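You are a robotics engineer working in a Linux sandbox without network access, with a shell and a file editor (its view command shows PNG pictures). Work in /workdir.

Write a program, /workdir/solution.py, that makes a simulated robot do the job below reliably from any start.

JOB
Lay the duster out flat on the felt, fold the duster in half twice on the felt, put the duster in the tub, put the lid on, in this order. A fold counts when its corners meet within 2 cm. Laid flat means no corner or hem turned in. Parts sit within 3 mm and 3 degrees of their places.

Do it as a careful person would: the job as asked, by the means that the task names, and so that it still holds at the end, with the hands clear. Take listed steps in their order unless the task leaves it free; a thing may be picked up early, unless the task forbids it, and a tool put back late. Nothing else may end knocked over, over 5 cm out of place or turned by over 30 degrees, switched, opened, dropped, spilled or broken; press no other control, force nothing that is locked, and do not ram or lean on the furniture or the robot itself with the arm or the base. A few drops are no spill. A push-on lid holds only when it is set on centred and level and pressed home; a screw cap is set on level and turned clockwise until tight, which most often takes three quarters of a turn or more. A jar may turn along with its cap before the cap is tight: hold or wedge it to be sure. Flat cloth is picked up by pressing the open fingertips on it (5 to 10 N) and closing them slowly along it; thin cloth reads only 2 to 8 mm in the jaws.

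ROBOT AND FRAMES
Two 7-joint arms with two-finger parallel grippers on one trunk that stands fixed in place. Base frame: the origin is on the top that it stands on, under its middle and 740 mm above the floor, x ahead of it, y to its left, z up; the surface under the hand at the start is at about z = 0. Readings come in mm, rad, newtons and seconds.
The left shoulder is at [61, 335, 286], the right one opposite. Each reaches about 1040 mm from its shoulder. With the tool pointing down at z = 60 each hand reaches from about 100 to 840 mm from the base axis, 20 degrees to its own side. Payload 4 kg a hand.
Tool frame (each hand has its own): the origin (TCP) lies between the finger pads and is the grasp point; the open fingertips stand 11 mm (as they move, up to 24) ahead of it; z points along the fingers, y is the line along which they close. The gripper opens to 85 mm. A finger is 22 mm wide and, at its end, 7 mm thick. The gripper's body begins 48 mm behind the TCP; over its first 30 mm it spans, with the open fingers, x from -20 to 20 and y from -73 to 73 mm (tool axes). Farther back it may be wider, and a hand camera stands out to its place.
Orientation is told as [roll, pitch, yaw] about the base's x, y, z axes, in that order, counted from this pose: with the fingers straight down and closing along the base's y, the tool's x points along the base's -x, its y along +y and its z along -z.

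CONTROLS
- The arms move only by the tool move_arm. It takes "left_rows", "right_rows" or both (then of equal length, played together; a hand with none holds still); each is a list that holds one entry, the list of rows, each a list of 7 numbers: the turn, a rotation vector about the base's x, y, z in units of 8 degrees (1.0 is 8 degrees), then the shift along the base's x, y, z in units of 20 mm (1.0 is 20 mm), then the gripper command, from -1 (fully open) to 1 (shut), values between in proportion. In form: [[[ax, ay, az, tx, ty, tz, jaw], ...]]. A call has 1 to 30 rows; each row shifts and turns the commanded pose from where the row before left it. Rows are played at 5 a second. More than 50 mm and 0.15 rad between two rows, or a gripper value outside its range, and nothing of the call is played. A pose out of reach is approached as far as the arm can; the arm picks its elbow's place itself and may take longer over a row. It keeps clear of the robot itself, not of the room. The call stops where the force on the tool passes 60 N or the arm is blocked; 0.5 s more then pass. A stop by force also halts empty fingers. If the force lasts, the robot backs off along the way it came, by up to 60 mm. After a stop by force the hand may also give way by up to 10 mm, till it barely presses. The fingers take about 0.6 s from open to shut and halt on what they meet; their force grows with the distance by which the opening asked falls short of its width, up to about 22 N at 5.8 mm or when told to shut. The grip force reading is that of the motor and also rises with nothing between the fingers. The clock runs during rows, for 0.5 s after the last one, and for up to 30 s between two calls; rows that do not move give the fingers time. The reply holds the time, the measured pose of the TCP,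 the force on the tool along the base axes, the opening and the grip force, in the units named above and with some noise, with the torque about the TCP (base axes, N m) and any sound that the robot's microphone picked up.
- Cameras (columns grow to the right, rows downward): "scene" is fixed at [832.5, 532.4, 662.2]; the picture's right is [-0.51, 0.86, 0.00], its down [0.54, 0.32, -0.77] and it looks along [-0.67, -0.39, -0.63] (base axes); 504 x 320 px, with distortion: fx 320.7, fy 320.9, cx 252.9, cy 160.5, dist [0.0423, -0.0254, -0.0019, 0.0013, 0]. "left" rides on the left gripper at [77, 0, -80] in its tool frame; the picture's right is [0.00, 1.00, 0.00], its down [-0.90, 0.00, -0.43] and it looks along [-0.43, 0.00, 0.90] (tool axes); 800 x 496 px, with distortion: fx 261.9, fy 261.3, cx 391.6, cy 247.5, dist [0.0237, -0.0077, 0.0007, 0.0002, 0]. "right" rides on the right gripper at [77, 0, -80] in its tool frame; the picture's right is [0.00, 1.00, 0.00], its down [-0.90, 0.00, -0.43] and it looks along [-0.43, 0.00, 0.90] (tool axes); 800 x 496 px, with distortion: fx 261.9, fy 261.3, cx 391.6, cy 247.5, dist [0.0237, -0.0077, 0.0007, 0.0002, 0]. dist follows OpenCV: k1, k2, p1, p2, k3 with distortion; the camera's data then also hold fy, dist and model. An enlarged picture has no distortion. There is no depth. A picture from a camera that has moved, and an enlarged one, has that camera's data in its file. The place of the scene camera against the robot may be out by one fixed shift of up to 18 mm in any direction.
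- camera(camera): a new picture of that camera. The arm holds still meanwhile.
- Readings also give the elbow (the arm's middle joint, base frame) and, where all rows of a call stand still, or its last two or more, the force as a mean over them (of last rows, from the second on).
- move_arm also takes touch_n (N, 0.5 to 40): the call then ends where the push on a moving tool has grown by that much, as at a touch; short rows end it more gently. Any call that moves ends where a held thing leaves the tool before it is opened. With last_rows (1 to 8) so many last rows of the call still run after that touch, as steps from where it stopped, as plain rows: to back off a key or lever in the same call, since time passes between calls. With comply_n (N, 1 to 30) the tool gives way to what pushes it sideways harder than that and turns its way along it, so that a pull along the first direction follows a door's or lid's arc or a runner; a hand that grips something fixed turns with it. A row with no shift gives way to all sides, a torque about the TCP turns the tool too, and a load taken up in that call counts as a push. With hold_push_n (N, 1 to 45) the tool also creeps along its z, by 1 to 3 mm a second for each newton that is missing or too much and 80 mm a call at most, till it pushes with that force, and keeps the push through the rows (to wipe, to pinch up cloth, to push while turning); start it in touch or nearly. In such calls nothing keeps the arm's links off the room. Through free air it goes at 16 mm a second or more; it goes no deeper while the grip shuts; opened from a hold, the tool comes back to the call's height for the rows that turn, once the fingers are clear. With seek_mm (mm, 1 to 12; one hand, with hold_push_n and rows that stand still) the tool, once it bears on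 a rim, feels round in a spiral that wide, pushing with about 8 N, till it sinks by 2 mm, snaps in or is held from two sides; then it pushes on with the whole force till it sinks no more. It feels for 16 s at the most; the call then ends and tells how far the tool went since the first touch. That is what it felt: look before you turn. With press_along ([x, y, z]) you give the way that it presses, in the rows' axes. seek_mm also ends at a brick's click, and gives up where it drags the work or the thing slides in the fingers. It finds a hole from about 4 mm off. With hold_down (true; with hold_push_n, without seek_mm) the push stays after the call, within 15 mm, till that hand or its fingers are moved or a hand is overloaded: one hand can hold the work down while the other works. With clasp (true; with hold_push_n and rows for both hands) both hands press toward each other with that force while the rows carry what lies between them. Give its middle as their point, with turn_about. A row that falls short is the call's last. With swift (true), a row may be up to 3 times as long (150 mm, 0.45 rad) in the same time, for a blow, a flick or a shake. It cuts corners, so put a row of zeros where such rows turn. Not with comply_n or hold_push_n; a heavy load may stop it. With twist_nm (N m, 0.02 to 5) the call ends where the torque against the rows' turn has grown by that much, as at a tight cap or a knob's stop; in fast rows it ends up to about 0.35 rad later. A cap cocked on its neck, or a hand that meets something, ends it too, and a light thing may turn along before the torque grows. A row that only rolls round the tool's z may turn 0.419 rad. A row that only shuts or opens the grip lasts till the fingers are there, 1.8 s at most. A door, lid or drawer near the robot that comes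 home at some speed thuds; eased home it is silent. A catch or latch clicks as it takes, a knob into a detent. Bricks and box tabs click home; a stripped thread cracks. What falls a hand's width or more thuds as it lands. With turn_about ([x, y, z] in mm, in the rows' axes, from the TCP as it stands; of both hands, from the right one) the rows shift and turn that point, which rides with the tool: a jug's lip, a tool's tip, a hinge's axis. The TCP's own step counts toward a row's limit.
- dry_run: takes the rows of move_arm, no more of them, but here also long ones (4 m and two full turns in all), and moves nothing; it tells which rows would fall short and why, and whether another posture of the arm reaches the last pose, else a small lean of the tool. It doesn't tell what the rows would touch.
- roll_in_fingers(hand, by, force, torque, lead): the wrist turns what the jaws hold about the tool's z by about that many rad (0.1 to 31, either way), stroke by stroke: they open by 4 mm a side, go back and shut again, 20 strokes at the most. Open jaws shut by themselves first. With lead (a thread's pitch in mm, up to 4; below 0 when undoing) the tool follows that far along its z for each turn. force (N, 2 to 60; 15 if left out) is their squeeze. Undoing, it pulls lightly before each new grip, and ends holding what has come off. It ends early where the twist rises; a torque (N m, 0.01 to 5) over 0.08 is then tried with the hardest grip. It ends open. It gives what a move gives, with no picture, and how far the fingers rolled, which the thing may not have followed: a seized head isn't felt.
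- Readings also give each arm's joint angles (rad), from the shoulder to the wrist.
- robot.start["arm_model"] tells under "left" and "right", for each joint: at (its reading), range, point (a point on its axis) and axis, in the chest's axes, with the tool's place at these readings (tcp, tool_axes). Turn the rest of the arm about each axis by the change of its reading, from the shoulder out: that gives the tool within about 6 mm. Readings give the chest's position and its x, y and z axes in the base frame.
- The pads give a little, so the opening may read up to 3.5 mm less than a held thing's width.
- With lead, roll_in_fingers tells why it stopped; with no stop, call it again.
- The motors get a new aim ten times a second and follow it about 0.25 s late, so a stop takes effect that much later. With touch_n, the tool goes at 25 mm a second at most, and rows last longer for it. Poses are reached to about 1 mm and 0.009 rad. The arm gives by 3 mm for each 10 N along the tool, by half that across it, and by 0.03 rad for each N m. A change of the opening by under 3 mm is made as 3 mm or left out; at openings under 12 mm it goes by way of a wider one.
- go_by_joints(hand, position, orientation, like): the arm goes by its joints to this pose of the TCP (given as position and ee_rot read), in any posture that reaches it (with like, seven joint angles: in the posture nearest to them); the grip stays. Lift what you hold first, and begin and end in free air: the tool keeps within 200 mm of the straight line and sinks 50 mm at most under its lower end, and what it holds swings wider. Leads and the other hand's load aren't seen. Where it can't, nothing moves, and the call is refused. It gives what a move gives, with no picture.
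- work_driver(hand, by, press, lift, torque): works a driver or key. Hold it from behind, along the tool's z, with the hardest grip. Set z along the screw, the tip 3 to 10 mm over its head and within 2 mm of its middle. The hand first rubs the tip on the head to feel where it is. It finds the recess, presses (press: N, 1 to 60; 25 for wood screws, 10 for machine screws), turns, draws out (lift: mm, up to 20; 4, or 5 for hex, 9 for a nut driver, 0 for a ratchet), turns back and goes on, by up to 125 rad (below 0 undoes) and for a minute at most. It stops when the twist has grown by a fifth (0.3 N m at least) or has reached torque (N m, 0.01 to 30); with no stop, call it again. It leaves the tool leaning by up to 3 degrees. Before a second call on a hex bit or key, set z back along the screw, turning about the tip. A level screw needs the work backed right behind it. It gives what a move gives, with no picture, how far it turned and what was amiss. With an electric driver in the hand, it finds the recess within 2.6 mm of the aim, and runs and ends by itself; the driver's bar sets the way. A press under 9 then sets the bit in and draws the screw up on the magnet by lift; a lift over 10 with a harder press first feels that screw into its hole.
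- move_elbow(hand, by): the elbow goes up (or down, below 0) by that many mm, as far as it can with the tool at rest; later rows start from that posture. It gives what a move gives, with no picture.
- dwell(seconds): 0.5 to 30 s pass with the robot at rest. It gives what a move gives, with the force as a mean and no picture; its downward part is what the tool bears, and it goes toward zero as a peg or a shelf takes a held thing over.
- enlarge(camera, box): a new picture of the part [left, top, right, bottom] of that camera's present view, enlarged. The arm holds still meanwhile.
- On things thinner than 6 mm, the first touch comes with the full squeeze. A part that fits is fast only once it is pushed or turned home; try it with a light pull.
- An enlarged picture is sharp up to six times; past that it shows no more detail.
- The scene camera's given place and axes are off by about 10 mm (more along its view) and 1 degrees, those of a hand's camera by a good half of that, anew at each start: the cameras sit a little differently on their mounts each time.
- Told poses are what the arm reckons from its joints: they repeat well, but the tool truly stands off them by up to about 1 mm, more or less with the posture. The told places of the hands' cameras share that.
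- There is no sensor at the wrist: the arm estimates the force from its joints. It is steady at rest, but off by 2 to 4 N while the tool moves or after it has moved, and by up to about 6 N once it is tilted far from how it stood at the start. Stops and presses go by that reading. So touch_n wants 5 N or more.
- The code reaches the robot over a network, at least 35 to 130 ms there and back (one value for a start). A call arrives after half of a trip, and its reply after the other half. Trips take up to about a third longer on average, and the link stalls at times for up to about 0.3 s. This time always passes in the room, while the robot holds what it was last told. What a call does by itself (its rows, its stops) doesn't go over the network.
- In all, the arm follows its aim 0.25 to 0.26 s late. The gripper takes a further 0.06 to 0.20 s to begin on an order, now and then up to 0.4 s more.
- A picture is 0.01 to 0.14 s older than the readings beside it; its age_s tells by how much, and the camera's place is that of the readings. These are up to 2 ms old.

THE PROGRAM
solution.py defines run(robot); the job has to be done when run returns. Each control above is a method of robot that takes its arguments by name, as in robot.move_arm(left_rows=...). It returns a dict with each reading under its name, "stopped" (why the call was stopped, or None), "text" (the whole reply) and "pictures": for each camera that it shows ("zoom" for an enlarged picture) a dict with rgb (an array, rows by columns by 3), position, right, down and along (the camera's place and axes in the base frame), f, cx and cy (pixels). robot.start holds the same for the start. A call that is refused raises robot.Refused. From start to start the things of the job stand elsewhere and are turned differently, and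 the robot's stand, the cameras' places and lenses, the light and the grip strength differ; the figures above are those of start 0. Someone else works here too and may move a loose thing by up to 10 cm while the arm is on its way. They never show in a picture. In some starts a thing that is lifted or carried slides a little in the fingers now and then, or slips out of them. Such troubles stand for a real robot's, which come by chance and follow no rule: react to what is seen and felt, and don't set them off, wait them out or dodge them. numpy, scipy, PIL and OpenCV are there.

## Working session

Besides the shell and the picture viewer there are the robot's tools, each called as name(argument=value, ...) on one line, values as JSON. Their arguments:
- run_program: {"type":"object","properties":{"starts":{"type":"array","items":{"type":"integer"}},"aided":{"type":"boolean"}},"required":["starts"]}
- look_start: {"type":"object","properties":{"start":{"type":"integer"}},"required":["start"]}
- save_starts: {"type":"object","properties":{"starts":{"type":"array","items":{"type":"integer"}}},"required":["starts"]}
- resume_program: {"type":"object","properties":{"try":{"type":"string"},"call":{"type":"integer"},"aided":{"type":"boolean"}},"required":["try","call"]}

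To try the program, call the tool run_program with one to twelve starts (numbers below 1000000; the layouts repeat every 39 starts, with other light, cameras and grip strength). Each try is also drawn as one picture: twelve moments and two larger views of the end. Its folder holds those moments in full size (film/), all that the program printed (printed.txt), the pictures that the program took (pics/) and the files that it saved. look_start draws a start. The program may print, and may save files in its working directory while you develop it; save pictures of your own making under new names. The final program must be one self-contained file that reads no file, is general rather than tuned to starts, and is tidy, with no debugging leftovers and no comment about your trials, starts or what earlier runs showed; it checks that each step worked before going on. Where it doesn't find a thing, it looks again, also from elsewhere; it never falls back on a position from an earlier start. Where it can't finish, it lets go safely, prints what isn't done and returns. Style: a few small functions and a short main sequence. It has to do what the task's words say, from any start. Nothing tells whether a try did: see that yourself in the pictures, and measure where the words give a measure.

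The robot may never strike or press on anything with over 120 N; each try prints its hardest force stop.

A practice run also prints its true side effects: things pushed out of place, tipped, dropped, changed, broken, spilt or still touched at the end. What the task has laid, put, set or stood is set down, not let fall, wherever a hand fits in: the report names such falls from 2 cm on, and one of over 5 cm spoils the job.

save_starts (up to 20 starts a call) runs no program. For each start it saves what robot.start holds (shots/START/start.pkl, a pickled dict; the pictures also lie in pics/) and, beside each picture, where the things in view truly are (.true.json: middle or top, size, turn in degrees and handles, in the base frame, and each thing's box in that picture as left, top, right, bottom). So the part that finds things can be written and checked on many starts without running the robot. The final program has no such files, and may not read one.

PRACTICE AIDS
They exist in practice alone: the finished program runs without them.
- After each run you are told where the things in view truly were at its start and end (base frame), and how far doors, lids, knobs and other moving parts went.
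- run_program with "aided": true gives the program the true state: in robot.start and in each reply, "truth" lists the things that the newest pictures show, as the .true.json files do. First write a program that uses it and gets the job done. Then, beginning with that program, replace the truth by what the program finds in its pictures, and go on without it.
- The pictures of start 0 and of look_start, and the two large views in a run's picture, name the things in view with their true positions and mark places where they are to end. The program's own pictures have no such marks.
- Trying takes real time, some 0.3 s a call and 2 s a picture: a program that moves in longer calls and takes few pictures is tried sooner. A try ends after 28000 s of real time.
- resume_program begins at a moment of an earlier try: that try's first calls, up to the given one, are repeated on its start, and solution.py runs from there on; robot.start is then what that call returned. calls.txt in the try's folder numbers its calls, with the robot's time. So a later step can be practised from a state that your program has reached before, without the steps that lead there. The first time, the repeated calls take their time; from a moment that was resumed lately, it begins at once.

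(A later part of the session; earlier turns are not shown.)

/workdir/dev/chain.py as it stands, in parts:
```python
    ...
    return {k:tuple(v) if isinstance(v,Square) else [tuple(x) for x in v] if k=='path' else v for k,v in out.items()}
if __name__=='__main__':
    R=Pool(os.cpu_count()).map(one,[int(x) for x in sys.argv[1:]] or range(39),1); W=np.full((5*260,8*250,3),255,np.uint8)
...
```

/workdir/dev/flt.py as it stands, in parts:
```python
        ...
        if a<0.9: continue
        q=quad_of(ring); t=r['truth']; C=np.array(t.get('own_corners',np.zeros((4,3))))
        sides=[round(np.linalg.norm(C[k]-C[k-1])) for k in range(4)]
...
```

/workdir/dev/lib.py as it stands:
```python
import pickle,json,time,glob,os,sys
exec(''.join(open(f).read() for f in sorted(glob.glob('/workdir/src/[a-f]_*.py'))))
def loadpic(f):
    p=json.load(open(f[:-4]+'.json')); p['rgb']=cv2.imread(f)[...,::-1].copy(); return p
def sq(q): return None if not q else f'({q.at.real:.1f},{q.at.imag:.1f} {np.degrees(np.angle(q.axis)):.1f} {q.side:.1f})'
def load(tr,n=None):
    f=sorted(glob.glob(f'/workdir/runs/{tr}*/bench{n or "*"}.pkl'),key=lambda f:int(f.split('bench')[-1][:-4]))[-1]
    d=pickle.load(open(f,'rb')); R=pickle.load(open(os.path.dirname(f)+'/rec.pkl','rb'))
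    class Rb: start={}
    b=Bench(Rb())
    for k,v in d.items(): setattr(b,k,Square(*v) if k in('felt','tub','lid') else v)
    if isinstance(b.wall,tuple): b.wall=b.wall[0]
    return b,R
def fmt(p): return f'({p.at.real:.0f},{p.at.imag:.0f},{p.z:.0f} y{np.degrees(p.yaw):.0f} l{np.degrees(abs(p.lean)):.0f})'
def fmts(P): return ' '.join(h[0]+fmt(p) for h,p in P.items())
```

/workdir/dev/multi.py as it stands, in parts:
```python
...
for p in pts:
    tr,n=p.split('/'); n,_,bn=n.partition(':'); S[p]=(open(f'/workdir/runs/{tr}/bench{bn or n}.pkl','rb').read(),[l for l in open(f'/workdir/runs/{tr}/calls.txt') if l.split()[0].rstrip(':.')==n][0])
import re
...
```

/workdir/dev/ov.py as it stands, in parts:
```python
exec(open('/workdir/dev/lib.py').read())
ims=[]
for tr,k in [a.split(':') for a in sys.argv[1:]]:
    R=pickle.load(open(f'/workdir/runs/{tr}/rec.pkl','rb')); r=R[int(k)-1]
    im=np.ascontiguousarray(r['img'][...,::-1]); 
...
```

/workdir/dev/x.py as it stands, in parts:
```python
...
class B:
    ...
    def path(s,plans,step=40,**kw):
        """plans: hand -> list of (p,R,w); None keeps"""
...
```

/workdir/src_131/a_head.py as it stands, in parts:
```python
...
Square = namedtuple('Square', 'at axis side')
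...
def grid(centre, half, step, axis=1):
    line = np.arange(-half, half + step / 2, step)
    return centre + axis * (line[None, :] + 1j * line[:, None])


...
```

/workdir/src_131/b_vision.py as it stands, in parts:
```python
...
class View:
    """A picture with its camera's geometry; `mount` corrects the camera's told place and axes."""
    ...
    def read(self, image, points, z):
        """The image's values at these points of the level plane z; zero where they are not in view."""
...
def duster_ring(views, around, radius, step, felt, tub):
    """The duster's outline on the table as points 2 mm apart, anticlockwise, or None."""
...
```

View /workdir/view/m.png

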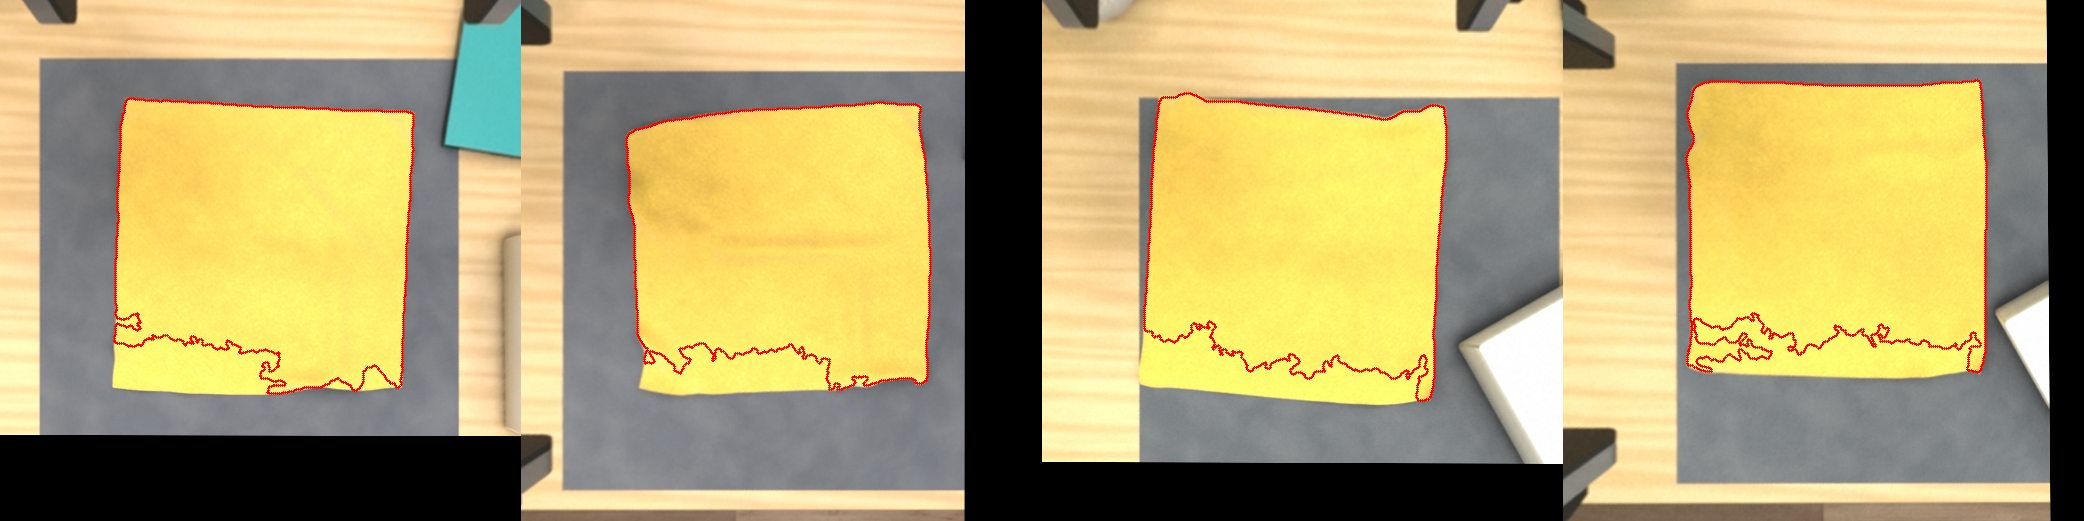

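```bash
cd /workdir && for d in runs/1[0-3]*; do grep -a -h -E 'folded\?|crease n|neat\?' $d/log.txt 2>/dev/null | grep -a -B2 -A1 'folded? 148' | grep -a -v '^--' | cut -d' ' -f2- | sed "s/^ */$(basename $d | sed 's/_start/s/') /; s/ n[0-9]* / /; s/crease n [0-9]*/crease/" | tr -d "()'," | cut -c1-150; done | tail -120; head -c 300 dev/e16.py dev/e17.py dev/e18.py dev/e19.py dev/e20.py | head -50
```

```text
106s61 folded? 297 1 len 150 wid 308 way 105 [17 275 3 287 285 277] [-144 -79 -134 -66 141 -71 143 -73]
106s61 folded? 148 1 len 155 wid 160 way 13 [25 21 53 57 5 33] [-71 -75 -68 -71 -65 -18 -64 -50]
108s61 folded? 297 1 len 148 wid 303 way 10 [296 11 287 14 295 288] [-155 -57 -153 -48 132 -77 139 -89]
108s61 crease 39 [r 2.4 0.3 l 1.6 0.13] [-82 116 -81 133 -80 -135 -72 -116]
108s61 folded? 148 0 len 161 wid 149 way 105 [3 19 8 21 20 21] [64 -56 68 -77 68 -77 69 -58]
110s61 folded? 297 1 len 152 wid 304 way 14 [295 5 291 10 292 293] [-151 -67 -148 -65 142 -68 144 -78]
110s61 folded? 148 0 len 186 wid 183 way 105 [59 97 21 56 75 88] [-14 -105 -3 -47 53 -48 71 -59]
111s61 folded? 297 1 len 152 wid 303 way 14 [295 5 291 10 292 293] [-151 -67 -148 -65 143 -68 144 -78]
111s61 folded? 148 0 len 184 wid 181 way 105 [64 65 56 29 31 89] [-1 -102 33 -19 35 -48 56 -70]
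112s61 folded? 297 1 len 152 wid 303 way 14 [295 5 291 10 292 293] [-151 -67 -148 -65 143 -68 144 -78]
112s61 folded? 148 0 len 163 wid 198 way 105 [63 121 56 98 64 161] [-49 -94 6 -62 69 -68 92 -17]
113s61 folded? 297 1 len 152 wid 303 way 14 [295 5 291 10 292 293] [-151 -67 -148 -65 143 -68 144 -78]
113s61 folded? 148 0 len 165 wid 184 way 105 [61 6 68 21 56 74] [61 -76 61 -69 88 -6 96 -26]
114s61 folded? 297 1 len 152 wid 303 way 14 [295 5 291 10 292 293] [-151 -67 -148 -65 143 -68 144 -78]
114s61 folded? 148 0 len 206 wid 171 way -45 [117 139 6 86 91 134] [-63 -60 -57 -61 11 -113 67 -10]
116s61 folded? 297 1 len 152 wid 303 way 14 [295 5 291 10 292 293] [-151 -67 -148 -65 143 -68 144 -78]
116s61 folded? 148 0 len 186 wid 179 way 105 [80 91 17 60 73 94] [-2 -103 14 -25 71 -45 78 -60]
117s61 folded? 297 1 len 152 wid 303 way 14 [295 5 291 10 292 293] [-151 -67 -148 -65 143 -68 144 -78]
117s61 folded? 148 0 len 183 wid 185 way 105 [60 103 28 73 49 125] [-22 -87 24 -75 70 -57 84 -33]
119s61 folded? 297 1 len 152 wid 303 way 14 [295 5 291 10 292 293] [-151 -67 -148 -65 143 -68 144 -78]
119s61 folded? 148 0 len 176 wid 166 way 105 [57 62 20 52 53 77] [22 -96 26 -38 74 -62 78 -42]
121s61 folded? 297 1 len 152 wid 303 way 14 [295 5 291 10 292 293] [-151 -67 -148 -65 143 -68 144 -78]
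121s61 folded? 148 1 len 151 wid 152 way 105 [5 5 19 11 9 16] [73 -70 75 -68 76 -52 77 -63]
122s61 folded? 148 1 len 151 wid 151 way 105 [5 5 19 11 9 16] [73 -70 75 -68 76 -52 77 -63]
123s61 folded? 148 1 len 151 wid 151 way 105 [5 5 19 11 9 16] [74 -70 75 -68 76 -52 77 -63]
123s61 neat? 0 196x138 fill 0.83 out 53 [39 91 28 36 63 65]
124s61 folded? 148 1 len 151 wid 151 way 105 [5 5 19 11 9 16] [74 -70 75 -68 76 -52 77 -63]
125s61 folded? 148 1 len 151 wid 151 way 105 [5 5 19 11 9 16] [74 -70 75 -68 76 -52 77 -63]
125s61 neat? 0 154x158 fill 0.91 out 8 [11 10 44 25 20 36]
126s61 folded? 148 1 len 151 wid 151 way 105 [5 5 19 11 9 16] [73 -70 75 -68 76 -52 77 -63]
126s61 neat? 0 256x171 fill 0.82 out 64 [235 7 239 20 240 233]
127s61 folded? 148 1 len 151 wid 151 way 105 [5 5 19 11 9 16] [74 -70 75 -68 76 -52 77 -63]
127s61 neat? 0 150x154 fill 0.93 out 10 [6 2 19 12 7 18]
128s61 folded? 148 1 len 151 wid 151 way 105 [5 5 19 11 9 16] [74 -70 75 -68 76 -52 77 -63]
128s61 neat? 0 153x151 fill 0.95 out 5 [5 6 14 9 10 12]
131s61 folded? 148 1 len 151 wid 151 way 105 [5 5 19 11 9 16] [74 -70 75 -68 76 -52 77 -63]
131s61 neat? 1 153x151 fill 0.95 out 5 rim -11.8 [5 5 14 9 5 14]
132s104 folded? 297 1 len 150 wid 305 way 13 [288 8 289 2 291 286] [-147 -73 -145 -66 141 -75 143 -75]
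132s104 crease 146 [r 3.2 0.0 l 8.6 0.22] [-82 -118 -81 -111 -60 133 -49 139]
132s104 folded? 148 1 len 150 wid 150 way 104 [12 7 28 21 12 24] [58 -67 61 -72 70 -69 74 -48]
132s104 neat? 1 153x155 fill 0.92 out -2 rim -10.9 [11 6 22 15 9 24]
132s80 folded? 297 1 len 148 wid 311 way 17 [9 284 10 288 278 293] [-143 -74 -133 -72 145 -73 151 -68]
132s80 crease 481 [r 3.0 0.0 l 4.6 0.22] [-73 -124 -71 116 -67 -131 -50 141]
132s80 folded? 148 0 len 169 wid 178 way 105 [90 41 80 5 85 86] [0 -59 14 -61 85 -49 89 -50]
132s83 folded? 297 1 len 149 wid 297 way -168 [8 287 11 291 290 288] [-146 -66 -144 -77 142 -60 145 -68]
132s83 crease 210 [l 4.8 0.0 r 3.2 0.22] [-71 -118 -64 -117 -57 132 -45 132]
132s83 folded? 148 0 len 152 wid 164 way 75 [5 19 44 35 20 32] [-82 -52 -73 -70 -70 -66 -39 -61]
132s92 folded? 297 1 len 153 wid 305 way 18 [286 7 290 5 290 285] [-144 -76 -140 -80 146 -74 146 -69]
132s92 crease 169 [r 3.3 0.0 l 5.5 0.22] [-69 -128 -68 131 -67 133 -66 -128]
132s92 folded? 148 1 len 151 wid 152 way 105 [11 4 18 6 12 17] [73 -71 74 -71 76 -60 79 -55]
132s92 neat? 1 153x150 fill 0.95 out 6 rim -13.2 [8 5 8 4 5 11]
132s98 folded? 297 1 len 151 wid 308 way -167 [22 271 4 291 288 274] [-151 -64 -148 -63 123 -70 139 -85]
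132s98 crease 248 [l 3.7 0.0 r 2.3 0.22] [-70 -131 -69 128 -69 129 -57 -115]
132s98 folded? 148 1 len 156 wid 155 way 104 [15 10 11 6 15 10] [-74 -73 -72 -58 -70 -69 -63 -62]
132s98 folded? 148 1 len 156 wid 155 way 104 [15 10 11 6 15 10] [-74 -73 -72 -58 -70 -69 -63 -62]
132s98 folded? 148 1 len 156 wid 154 way 104 [15 10 11 6 15 10] [-74 -73 -72 -58 -70 -68 -63 -62]
132s98 neat? 1 151x148 fill 0.91 out 3 rim -4.7 [8 14 10 5 14 7]
==> dev/e16.py <==
def turn_holds(q,PR):
    """q: hem first. yields (held, last, creeps, u)"""
    for H0,S0,H1,S1 in ((q[0],q[3],q[1],q[2]),(q[1],q[2],q[0],q[3])):
        u=unit(H1-H0); s=1j*u*np.sign(along(S0-H0,1j*u)); mirror=lambda v: v-2*u*along(v,u)
        spec=[]
        for tip,to,sg,(ang,D,W,side,yawed,spl
==> dev/e17.py <==
def frame_of(b,ring,way):
    """closed corner, way to the crease, way to the spine"""
    C=tc(b)@[1,1j,0]; q=quad_of(ring); k=np.argmax(abs(q-C.mean())); O=q[k]
    e=[unit(O-q[k-1]),unit(O-q[(k+1)%4])]; e.sort(key=lambda v:-along(v,way))
    sg=np.sign(along(e[1],1j*e[0])); u=unit(e[0]+e[1]/(1j*s
==> dev/e18.py <==
def test(spy,b):
    restore(spy,b,0,0); A=b.arms; spy.camera(camera='scene')
    first=True
    for D,out,F,tl,side,ang in VAR:
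        spy.camera(camera='scene'); C=tc(b)@[1,1j,0]; P={}; cr={}; info={}
        for h,(lo,up,olo) in (('right',(0,1,3)),('left',(3,2,0))):
            u=unit(C[olo]-C[l
==> dev/e19.py <==
def end_grips(quad,d,side):
    """both ends of the first side; the fingers close square to it"""
    e=unit(quad[1]-quad[0]); inward=1j*e
    return [Grip(quad[0]+side*e+d*inward,inward),Grip(quad[1]-side*e+d*inward,inward)]
def end_path(held,ahead,middle,way,reach):
    X=middle+way*HALF/2; turn=n
==> dev/e20.py <==
def fold_a(b,ring,way,spots,PR,tag='B'):
    A=b.arms; O=PR.get('O',22-28j); q=hem_first(quad_of(ring),way); D=PR['D']; W=D+PR['out']; WS=PR['ws']
    s=1j*unit(q[1]-q[0]); start=q[:2].mean(); depth=along(q[2:].mean()-start,s); plans=[]; limit=OUT
    for ahead,hands,sides in product((1j*s,-1j*s),pe
```

View /workdir/runs/132_start85/film.png

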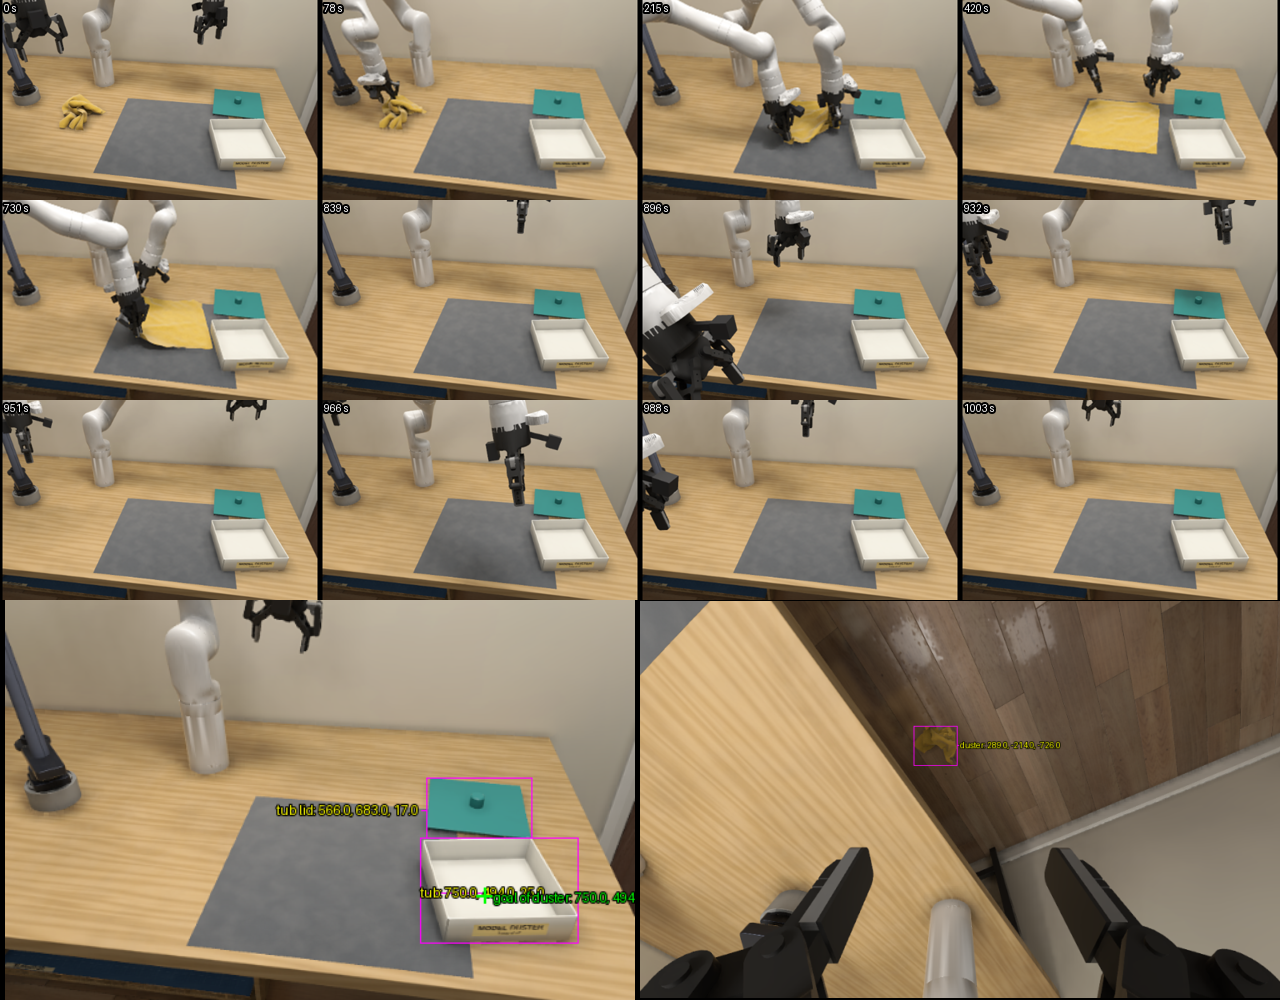

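```bash
cd /workdir && sed -n '/#19/,$p' runs/132_start85/log.txt | cut -c1-160 | head -12; ls runs/132_start85/pics | awk -F_ '$1>430' | grep png | head -30 | tr '\n' ' '; sed -n 417,460p runs/132_start85/calls.txt | tr '\n' ';'
```

```text
[1067] #19 n416 t754 area 0.933 open 0.94 6
[1067]   sweep n 416 23
[1070] hitch: the duster slipped out of the fingers ['hover', 'go', 'travel', 'follow'] 418
[1086]   sweep n 432 32
[1089] hitch: the duster slipped out of the fingers ['hover', 'go', 'travel', 'follow'] 434
[1098] 446 touch row 5 (right hand):
[1144] hitch: the duster is not to be seen ['tidy', 'sweep_corners', 'outline', 'outline'] 478
[1144] HITCH 478 the duster is not to be seen
[1166] 503 dry right row 4: the arm would meet the other arm; short by 45.0 mm an
[1166] 504 dry right row 4: the arm would meet the other arm; short by 47.0 mm an
[1167] 505 dry right row 7: the arm would meet the other arm; short by 49.0 mm an
[1167] 506 dry right row 4: the arm would meet the other arm; short by 46.0 mm an
434_zoom.png 437_left.png 445_zoom.png 465_zoom.png 502_zoom.png 503_scene.png 504_left.png 505_right.png 508_zoom.png 509_scene.png 510_left.png 511_right.png 514_zoom.png 515_scene.png 516_left.png 517_right.png 520_zoom.png 521_scene.png 522_left.png 523_right.png 526_zoom.png 527_scene.png 528_left.png 529_right.png 535_zoom.png 536_scene.png 537_left.png 538_right.png 541_zoom.png 542_scene.png 417 754.9 s dry_run;418 760.3 s move_arm;419 760.5 s dry_run;420 764.1 s move_arm;421 764.2 s dry_run;422 765.9 s move_arm;423 766.0 s dry_run;424 767.7 s move_arm;425 767.8 s dry_run;426 769.5 s move_arm;427 769.6 s dry_run;428 773.2 s move_arm;429 774.4 s move_arm;430 776.1 s move_arm;431 780.5 s move_arm;432 781.7 s move_arm;433 781.9 s dry_run;434 785.8 s move_arm;435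 786.0 s dry_run;436 787.6 s move_arm;437 787.8 s dry_run;438 791.4 s move_arm;439 791.6 s dry_run;440 793.2 s move_arm;441 793.4 s dry_run;442 795.0 s move_arm;443 795.1 s dry_run;444 798.9 s move_arm;445 800.1 s move_arm;446 802.1 s move_arm;447 807.3 s move_arm;448 808.7 s move_arm;449 808.9 s dry_run;450 812.6 s move_arm;451 812.7 s enlarge;452 812.9 s camera;453 813.0 s camera;454 813.2 s camera;455 813.4 s dry_run;456 817.6 s move_arm;457 817.7 s enlarge;458 817.9 s camera;459 818.1 s camera;460 818.2 s camera;
```

```bash
cd /workdir && for s in 85 94 105 92; do grep -a -B9 'hitch: there is no way' runs/132_start$s/log.txt | grep -a -E 'move V|dry|no way' | cut -c1-170; done; echo; grep -a -h ' dry ' runs/132_*/log.txt | sed 's/.*dry //; s/row [0-9]*: //; s/; short.*//' | sort | uniq -c | sort -rn; grep -a -E '^\[[0-9]+\] #(9|10) ' runs/132_start80/log.txt;  grep -a -E '^\[[0-9]+\] #(7|18|20|21) ' runs/132_start87/log.txt; grep -a -B3 'hitch: a corner' runs/132_start{83,110,78}/log.txt | cut -c1-200
```

```text
[67]   move V3 doubt 4.7 l(263,217,0 y-227 l15) r(132,177,0 y-114 l1) -> l(456,481,2 y-194 l1) r(368,376,2 y-81 l15) 6.8s
[94] hitch: there is no way to lay the duster from this hold ['fold_and_stow', 'flatten', 'spread', 'hang'] 30
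[72]   move V3 doubt 5.3 l(232,86,0 y-249 l7) r(65,145,0 y-123 l0) -> l(314,299,2 y-111 l28) r(400,144,2 y15 l14) 6.1s
[133] hitch: there is no way to lay the duster from this hold ['fold_and_stow', 'flatten', 'spread', 'hang'] 44
[823]   move V3 doubt 1.2 r(437,118,0 y-171 l0) l(611,299,0 y-262 l0) -> r(597,240,2 y-84 l28) l(425,423,2 y-175 l0) 0.6s
[846] hitch: there is no way to lay the duster from this hold ['fold_and_stow', 'flatten', 'spread', 'hang'] 308
[70]   move V3 doubt 6.7 l(60,-177,0 y-265 l7) r(-116,-200,0 y-96 l20) -> l(245,240,2 y-228 l21) r(117,118,2 y-60 l0) 8.3s
[112] 40 dry right row 4: the arm would meet the other arm; short by 14.0 mm an
[113] 41 dry right row 4: the arm would meet the other arm; short by 16.0 mm an
[114] 42 dry right row 5: the arm would meet the other arm; short by 55.0 mm an
[114] hitch: there is no way to lay the duster from this hold ['fold_and_stow', 'flatten', 'spread', 'hang'] 42
[51]   move V3 doubt 5.2 l(213,159,0 y-222 l14) r(94,61,0 y-85 l6) -> l(380,427,2 y-209 l0) r(285,305,2 y-72 l1) 2.9s
[72] 30 dry left  row 1: the arm would meet the other arm; short by 16.0 mm an
[73] 31 dry left  row 1: the arm would meet the other arm; short by 16.0 mm an
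[73] hitch: there is no way to lay the duster from this hold ['fold_and_stow', 'flatten', 'spread', 'hang'] 31

     15 right the arm would meet the other arm
      8 right joint 4 at its end (1 is at the shoulder)
      5 right joint 6, 7 at its end (1 is at the shoulder)
      4 left  the arm would meet the other arm
      1 right the arm would meet the robot's body
[645] #9 n222 t394 area 0.949 open 0.96 [(98, 1), (85, 8), (103, -2), (98, 2)]
[705] #10 n253 t454 area 0.947 open 0.95 [(94, 2), (95, 0), (92, 1), (92, 3)]
[441] #7 n140 t254 area 0.948 open 0.96 [(87, 4), (97, 2), (98, 1), (90, 4)]
[1160] #18 n409 t723 area 0.950 open 0.94 [(81, 4), (95, 0), (86, 7), (99, 3)]
[1217] #20 n444 t788 area 0.945 open 0.95 [(81, 3), (96, 2), (97, 1), (87, 6)]
[1262] #21 n470 t833 area 0.949 open 0.95 [(83, 2), (95, 1), (104, 3), (85, 8)]
runs/132_start83/log.txt-[1205]   fold_spots 46 best 0.5 5s
runs/132_start83/log.txt-[1205]   best_fold r(200,-99,0 y-150 l7) l(444,44,0 y-150 l14) -> r(329,-65,3 y-75 l7) l(257,208,3 y-75 l14) 1s
runs/132_start83/log.txt-[1211]   corner right False n 414 vs plan (2-0j) true-seen [((-3+2j), 5)]
runs/132_start83/log.txt:[1212] hitch: a corner does not lie open where it should ['fold_and_stow', 'fold_once', 'corner_seen', 'corner_seen'] 415
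--
runs/132_start83/log.txt-[1287]   best_fold r(203,-95,0 y-148 l7) l(441,54,0 y-148 l14) -> r(329,-65,3 y-75 l7) l(257,207,3 y-75 l14) 0s
runs/132_start83/log.txt-[1294] 459 elbow left [215.9, 146.8, 630.9]
runs/132_start83/log.txt-[1296]   corner right False n 460 vs plan (4+0j) true-seen [((-5+3j), 5)]
runs/132_start83/log.txt:[1297] hitch: a corner does not lie open where it should ['fold_and_stow', 'fold_once', 'corner_seen', 'corner_seen'] 461
--
runs/132_start110/log.txt-[1163]   fold_spots 16 best 1.0 2s
runs/132_start110/log.txt-[1163]   best_fold r(440,-19,0 y-46 l0) l(248,178,0 y-226 l14) -> r(330,-63,3 y-75 l0) l(259,203,3 y-255 l14) 0s
runs/132_start110/log.txt-[1168]   corner right False n 499 vs plan (5+4j) true-seen [((-3+2j), 2)]
runs/132_start110/log.txt:[1169] hitch: a corner does not lie open where it should ['fold_and_stow', 'fold_once', 'corner_seen', 'corner_seen'] 500
--
runs/132_start110/log.txt-[1221]   fold_spots 16 best 1.0 2s
runs/132_start110/log.txt-[1221]   best_fold r(444,-26,0 y-46 l0) l(250,177,0 y-226 l14) -> r(330,-66,3 y-75 l0) l(258,206,3 y-255 l14) 0s
runs/132_start110/log.txt-[1227]   corner right False n 538 vs plan (4+9j) true-seen [((-4+2j), 2)]
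runs/132_start110/log.txt:[1228] hitch: a corner does not lie open where it should ['fold_and_stow', 'fold_once', 'corner_seen', 'corner_seen'] 539
--
runs/132_start78/log.txt-[819]   pinched n 302 [('l', 2.0, (1.6), 5.8), ('r', 2.3, (3.6), 7.8)]
runs/132_start78/log.txt-[822]   tried [('l', 2.0), ('r', 2.3)]
runs/132_start78/log.txt-[837]   corner right True n 306 vs plan (-17+15j) true-seen [((-3-3j), 1)]
runs/132_start78/log.txt:[838] hitch: a corner does not lie open where it should ['fold_once', 'lay_far_half', 'corner_seen', 'corner_seen'] 307
runs/132_start78/log.txt-[851]   corner right True n 310 vs plan (-14+19j) true-seen [((-3-3j), 1)]
runs/132_start78/log.txt:[852] hitch: a corner does not lie open where it should ['fold_once', 'lay_far_half', 'corner_seen', 'corner_seen'] 311
runs/132_start78/log.txt-[864]   corner right True n 314 vs plan (-13+18j) true-seen [((-2-3j), 1)]
runs/132_start78/log.txt:[865] hitch: a corner does not lie open where it should ['fold_once', 'lay_far_half', 'corner_seen', 'corner_seen'] 315
```

```bash
cd /workdir && cat > dev/picn.py <<'EOF'
# picn.py TRY:call ... : the pictures of those calls
import sys,glob,json,cv2,numpy as np,os
def pic_of(tr,n):
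    L=[l.split() for l in open(f'/workdir/runs/{tr}/calls.txt') if l.split()[0].isdigit()]
    k=[int(l[0]) for l in L if l[-1] in('camera','enlarge')].index(n)
    fs=[f for f in sorted(glob.glob(f'/workdir/runs/{tr}/pics/*.png'),key=lambda f:int(os.path.basename(f).split('_')[0]))]
    fs=[f for f in fs if not os.path.basename(f).startswith('000')]
    return fs[k]
if __name__=='__main__':
    ims=[]
    for a in sys.argv[1:]:
        tr,n=a.split(':'); f=pic_of(tr,int(n)); print(f); im=cv2.resize(cv2.imread(f),(640,397)); cv2.putText(im,a,(3,15),0,0.5,(0,0,255),1); ims.append(im)
    while len(ims)%3: ims.append(ims[0]*0)
    cv2.imwrite('/workdir/view/m.png',np.vstack([np.hstack(ims[i:i+3]) for i in range(0,len(ims),3)]))
EOF
ls runs/132_start83/pics | head -8; python dev/picn.py 132_start83:415 132_start110:500 132_start78:307 132_start78:311 132_start98:$(grep -a -m1 'has been moved' runs/132_start98/log.txt | awk '{print $NF}') 132_start85:378
```

```text
000_left.json
000_left.png
000_right.json
000_right.png
000_scene.json
000_scene.png
001_scene.json
001_scene.png
/workdir/runs/132_start83/pics/464_left.png
/workdir/runs/132_start110/pics/552_left.png
/workdir/runs/132_start78/pics/352_left.png
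/workdir/runs/132_start78/pics/356_left.png
/workdir/runs/132_start98/pics/302_left.png
/workdir/runs/132_start85/pics/425_left.png
```

View /workdir/view/m.png

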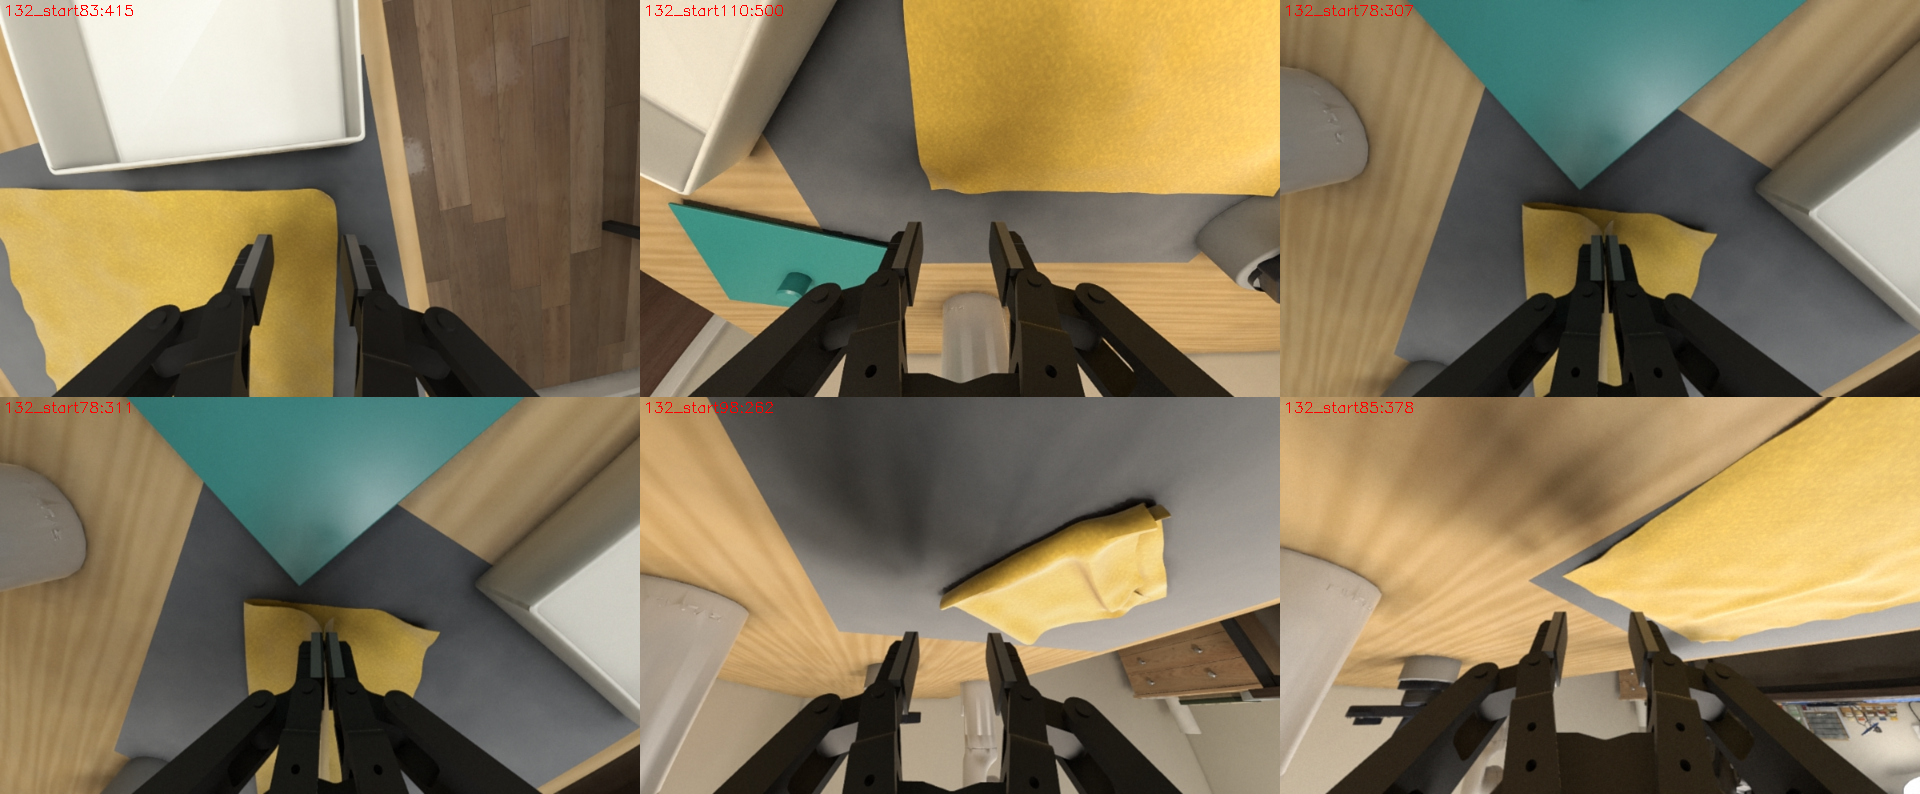

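```bash
cd /workdir && grep -a -h 'folded? 297' runs/132_start{98,112,83}/log.txt | cut -c1-170; cat > dev/zoomc.py <<'EOF'
# zoomc.py TRY:rec ... : raw-resolution crops round the true corners
exec(open('/workdir/dev/lib.py').read()); sys.path.insert(0,'/workdir/dev'); from picn import pic_of
ims=[]
for a in sys.argv[1:]:
    tr,k=a.split(':'); R=pickle.load(open(f'/workdir/runs/{tr}/rec.pkl','rb')); r=R[int(k)-1]
    d=pickle.load(open(f'/workdir/runs/{tr}/bench{r["n"]}.pkl','rb')); p=loadpic(pic_of(tr,r['n']))
    C=np.array(r['truth']['own_corners']); Z=C@[1,1j,0]
    best=None
    for h,m in d['mounts'].items():
        v=View(p,m); ring=duster_ring([v],r['ring'].mean(),330,1.2,Square(*d['felt']),None); e=abs(ring.mean()-r['ring'].mean())
        if best is None or e<best[0]: best=e,v
    v=best[1]; cs=[Z[0]]+[z for z in Z[1:] if abs(z-Z[0])>100][:1]
    for c in cs:
        c=Z[abs(Z-c)<100].mean(); P=grid(c,50,0.25,r['ax'])[::-1]; im=v.read(v.rgb,P,2)
        g=im[...,1]+im[...,2]; med=np.median(g[v.read(v.blue,P,2)<-0.16]); e=np.clip(128+(g/med-1)*500,0,255)
        im=np.ascontiguousarray(np.dstack([e]*3).astype(np.uint8))
        for z in Z: q=(z-P[0,0])/r['ax']*4; cv2.circle(im,(int(q.real),int(-q.imag)),4,(0,0,255),1)
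        cv2.putText(im,a[4:],(3,15),0,0.5,(0,255,255),1); ims.append(im)
while len(ims)%5: ims.append(ims[0]*0)
cv2.imwrite('/workdir/view/m.png',np.vstack([np.hstack(ims[i:i+5]) for i in range(0,len(ims),5)]))
EOF
python dev/zoomc.py 132_start98:11 132_start112:25 132_start112:15 132_start104:6 132_start92:8 132_start104:7 132_start92:9 132_start98:12 132_start83:11 132_start80:21
```

```text
[633]   folded? 297 1 n239 len 151 wid 308 way -167 [22, 271, 4, 291, 288, 274] [(-151, -64), (-148, -63), (123, -70), (139, -85)]
[825]   folded? 297 0 n322 len 148 wid 312 way 12 [7, 287, 9, 291, 286, 293] [(-144, -72), (-142, -65), (143, -73), (149, -66)]
[1434]   folded? 297 1 n547 len 151 wid 306 way 13 [9, 293, 10, 280, 288, 285] [(-151, -57), (-146, -56), (133, -76), (140, -83)]
[530]   folded? 297 1 n151 len 150 wid 308 way -168 [3, 283, 7, 280, 281, 281] [(-143, -76), (-141, -70), (139, -78), (140, -76)]
[593]   folded? 297 1 n170 len 148 wid 296 way -168 [7, 287, 9, 289, 288, 287] [(-146, -74), (-146, -64), (141, -65), (142, -72)]
[638]   folded? 297 1 n189 len 149 wid 296 way -168 [8, 288, 10, 290, 290, 289] [(-145, -67), (-144, -77), (144, -60), (145, -68)]
[685]   folded? 297 1 n204 len 149 wid 297 way -168 [8, 287, 11, 291, 290, 288] [(-146, -66), (-144, -77), (142, -60), (145, -68)]
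```

View /workdir/view/m.png

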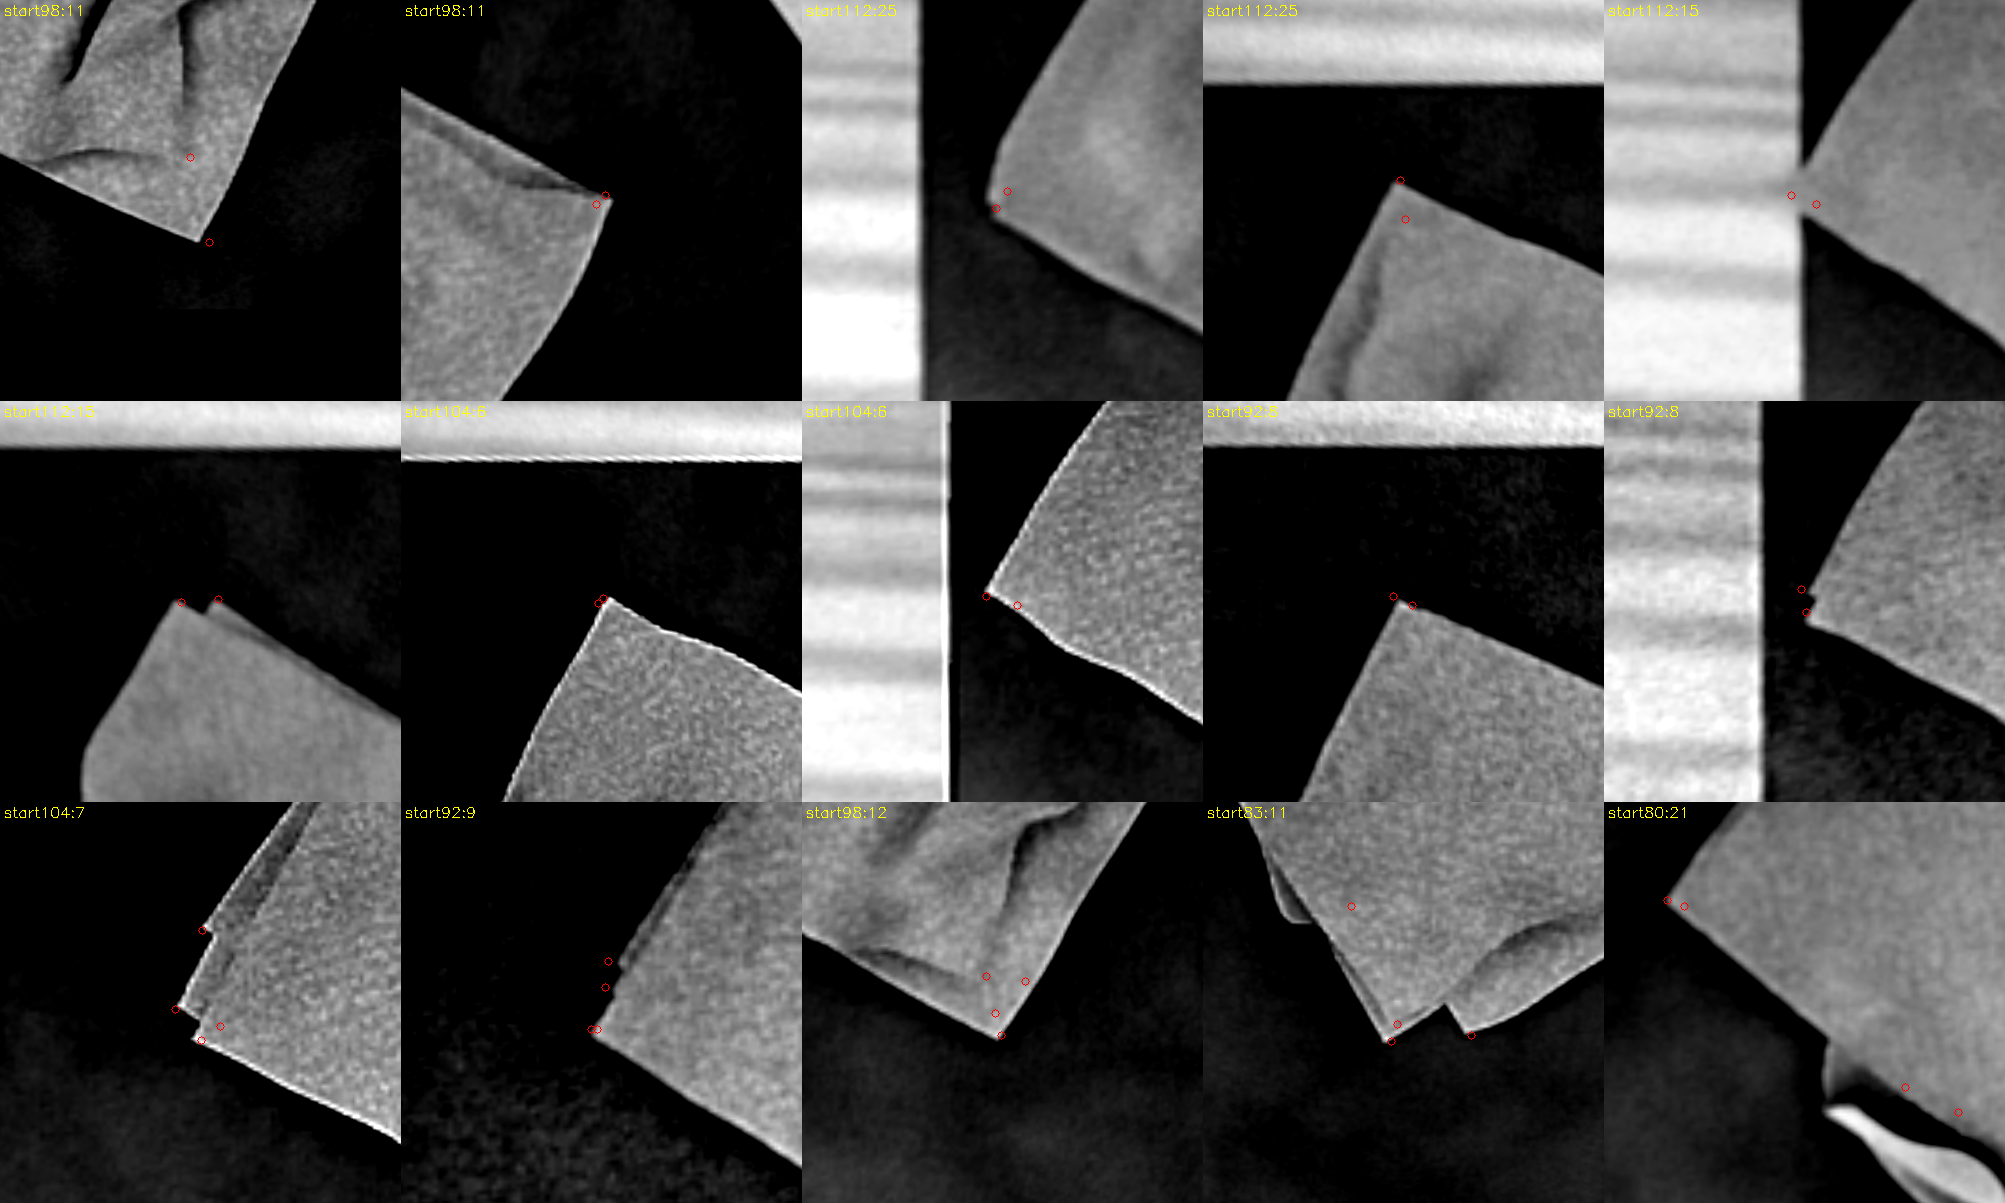

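```bash
cd /workdir && cat dev/chain.py && python - <<'EOF'
exec(open('/workdir/dev/lib.py').read())
for pos,rot in (([315.0,202.6,66.5],[0.187,0.009,-1.838]),([310.5,185.9,65.7],[0.196,0,-2.103]),([312.2,199.8,65.8],[0.187,0.005,-1.853])):
    R=Rotation.from_euler('xyz',rot); w=np.array(pos)+R.apply([0,0,333-24]); print(w,np.linalg.norm(w-[61,335,286]))
EOF
grep -a best_fold runs/132_start{87,105}/log.txt | cut -c1-200; grep -a -h 'joint 4' runs/132_*/log.txt | grep dry | cut -c1-120 | head
```

```text
exec(open('/workdir/dev/lib.py').read())
from multiprocessing import Pool
def bench_of(n):
    T={}
    for f in glob.glob(f'/workdir/shots/{n}/pics/*.true.json'): T.update({t['name']:t for t in json.load(open(f))['things']})
    class Rb: start={}
    b=Bench(Rb()); S=lambda k,s:Square(complex(*T[k].get('top',T[k].get('centre'))[:2]),np.exp(1j*np.radians(T[k]['yaw'])),s)
    b.felt,b.tub,b.lid=S('felt',420),S('tub',190),S('tub lid',192)
    standing=np.array([MAST,*SHOULDER.values(),b.tub.at,b.lid.at])-b.felt.at
    b.wall=-min(b.felt.axis*QUARTERS,key=lambda way:along(standing,way).max()); plan_lays(b); return b
def box(m,way,l,w):
    q=m+way*np.array([l+1j*w,-l+1j*w,-l-1j*w,l-1j*w])/2
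    return np.concatenate([np.linspace(a,c,int(abs(c-a)/2),endpoint=False) for a,c in zip(q,np.roll(q,-1))])
class Stop(Exception): pass
G=globals(); _bf=best_fold; GOT=[]
def best_fold(b,holds,lay,spots):
    r=_bf(b,holds,lay,spots); sc=[c for c,m,w in spots if m==r[3] and w==r[4]][0]; GOT.append((r,sc,fold_cost(b,r[0],*r[1:],99)[0])); raise Stop
def one(n):
    t0=time.time(); b=bench_of(n); _,m,w=b.hem.spots[0]; out=dict(n=n,felt=b.felt,tub=b.tub,lid=b.lid,rings=[box(m,w,291,291)],txt=''); GOT.clear()
    try:
        try: fold_once(b,out['rings'][0])
        except Stop: pass
        (P,ahead,lay,m,w),sc,fc=GOT[-1]; out['txt']+=f'f1 {sc:.1f}+{fc:.1f} {time.time()-t0:.0f}s '; t0=time.time(); out['rings'].append(box(m,w,148,297))
        try: fold_again(b,out['rings'][1],-w)
        except Stop: pass
        (P,ahead,lay,m,w2),sc,fc=GOT[-1]; out['txt']+=f'f2 {sc:.1f}+{fc:.1f} {time.time()-t0:.0f}s turn {np.degrees(np.angle(w2/ahead)):.0f} '; out['rings'].append(box(m,w2,148,148)); f=-w*w2/ahead
        c,h,p,path=stowing_plan(b,m+74*(w2+f),f,w2,TUB_LEANS); out['txt']+=f'stow {c:.1f} {h}'
        if h: out['path']=[p]+path; out['txt']+=f' {fmt(p)} {fmt(path[-1])}'
    except Hitch as e: out['txt']+=str(e)
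    return {k:tuple(v) if isinstance(v,Square) else [tuple(x) for x in v] if k=='path' else v for k,v in out.items()}
if __name__=='__main__':
    R=Pool(os.cpu_count()).map(one,[int(x) for x in sys.argv[1:]] or range(39),1); W=np.full((5*260,8*250,3),255,np.uint8)
    for i,r in enumerate(R):
        print(r['n'],r['txt']); ox,oy=(i%8)*250,(i//8)*260; c0=r['felt'][0]
        def px(z): z=z-c0; return (int(ox+140-z.imag*0.3),int(oy+150-z.real*0.3))
        for k,col in(('felt',(120,120,120)),('tub',(0,0,255)),('lid',(150,150,0))):
            c,a,s=r[k]; cv2.polylines(W,[np.array([px(c+a*s/2*k) for k in(1+1j,-1+1j,-1-1j,1-1j)])],True,col,1)
        for ring,col in zip(r['rings'][1:],((0,200,255),(0,120,200))): cv2.polylines(W,[np.array([px(z) for z in ring])],True,col,1)
        if 'path' in r: cv2.polylines(W,[np.array([px(p[0]) for p in r['path']])],False,(255,0,0),2)
        cv2.putText(W,str(r['n']),(ox+5,oy+20),0,0.6,(0,0,0),2)
    cv2.imwrite('/workdir/view/m.png',W)
[258.8703247  215.13248002 370.10071886] 246.15811718434253
[258.64604716 216.43580947 368.78370447] 244.89705788425937
[256.60280271 214.33936767 369.40921995] 244.49241827606684
runs/132_start87/log.txt:[447]   best_fold r(226,-90,0 y-144 l7) l(451,71,0 y-144 l0) -> r(258,-79,3 y-105 l7) l(330,188,3 y-105 l0) 0s
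runs/132_start87/log.txt:[1410]   best_fold r(297,-116,0 y-134 l0) l(483,77,0 y-134 l0) -> r(259,-75,3 y-105 l0) l(329,184,3 y-105 l0) 0s
runs/132_start105/log.txt:[648]   best_fold r(274,-150,0 y-134 l7) l(467,48,0 y-134 l0) -> r(259,-78,3 y-105 l7) l(329,188,3 y-105 l0) 0s
[153] 46 dry right row 1: joint 4 at its end (1 is at the shoulder); short by 3
[153] 47 dry right row 1: joint 4 at its end (1 is at the shoulder); short by 3
[153] 48 dry right row 1: joint 4 at its end (1 is at the shoulder); short by 3
[154] 49 dry right row 1: joint 4 at its end (1 is at the shoulder); short by 3
[154] 50 dry right row 1: joint 4 at its end (1 is at the shoulder); short by 3
[156] 53 dry right row 1: joint 4 at its end (1 is at the shoulder); short by 3
[157] 54 dry right row 1: joint 4 at its end (1 is at the shoulder); short by 3
[157] 55 dry right row 1: joint 4 at its end (1 is at the shoulder); short by 3
```

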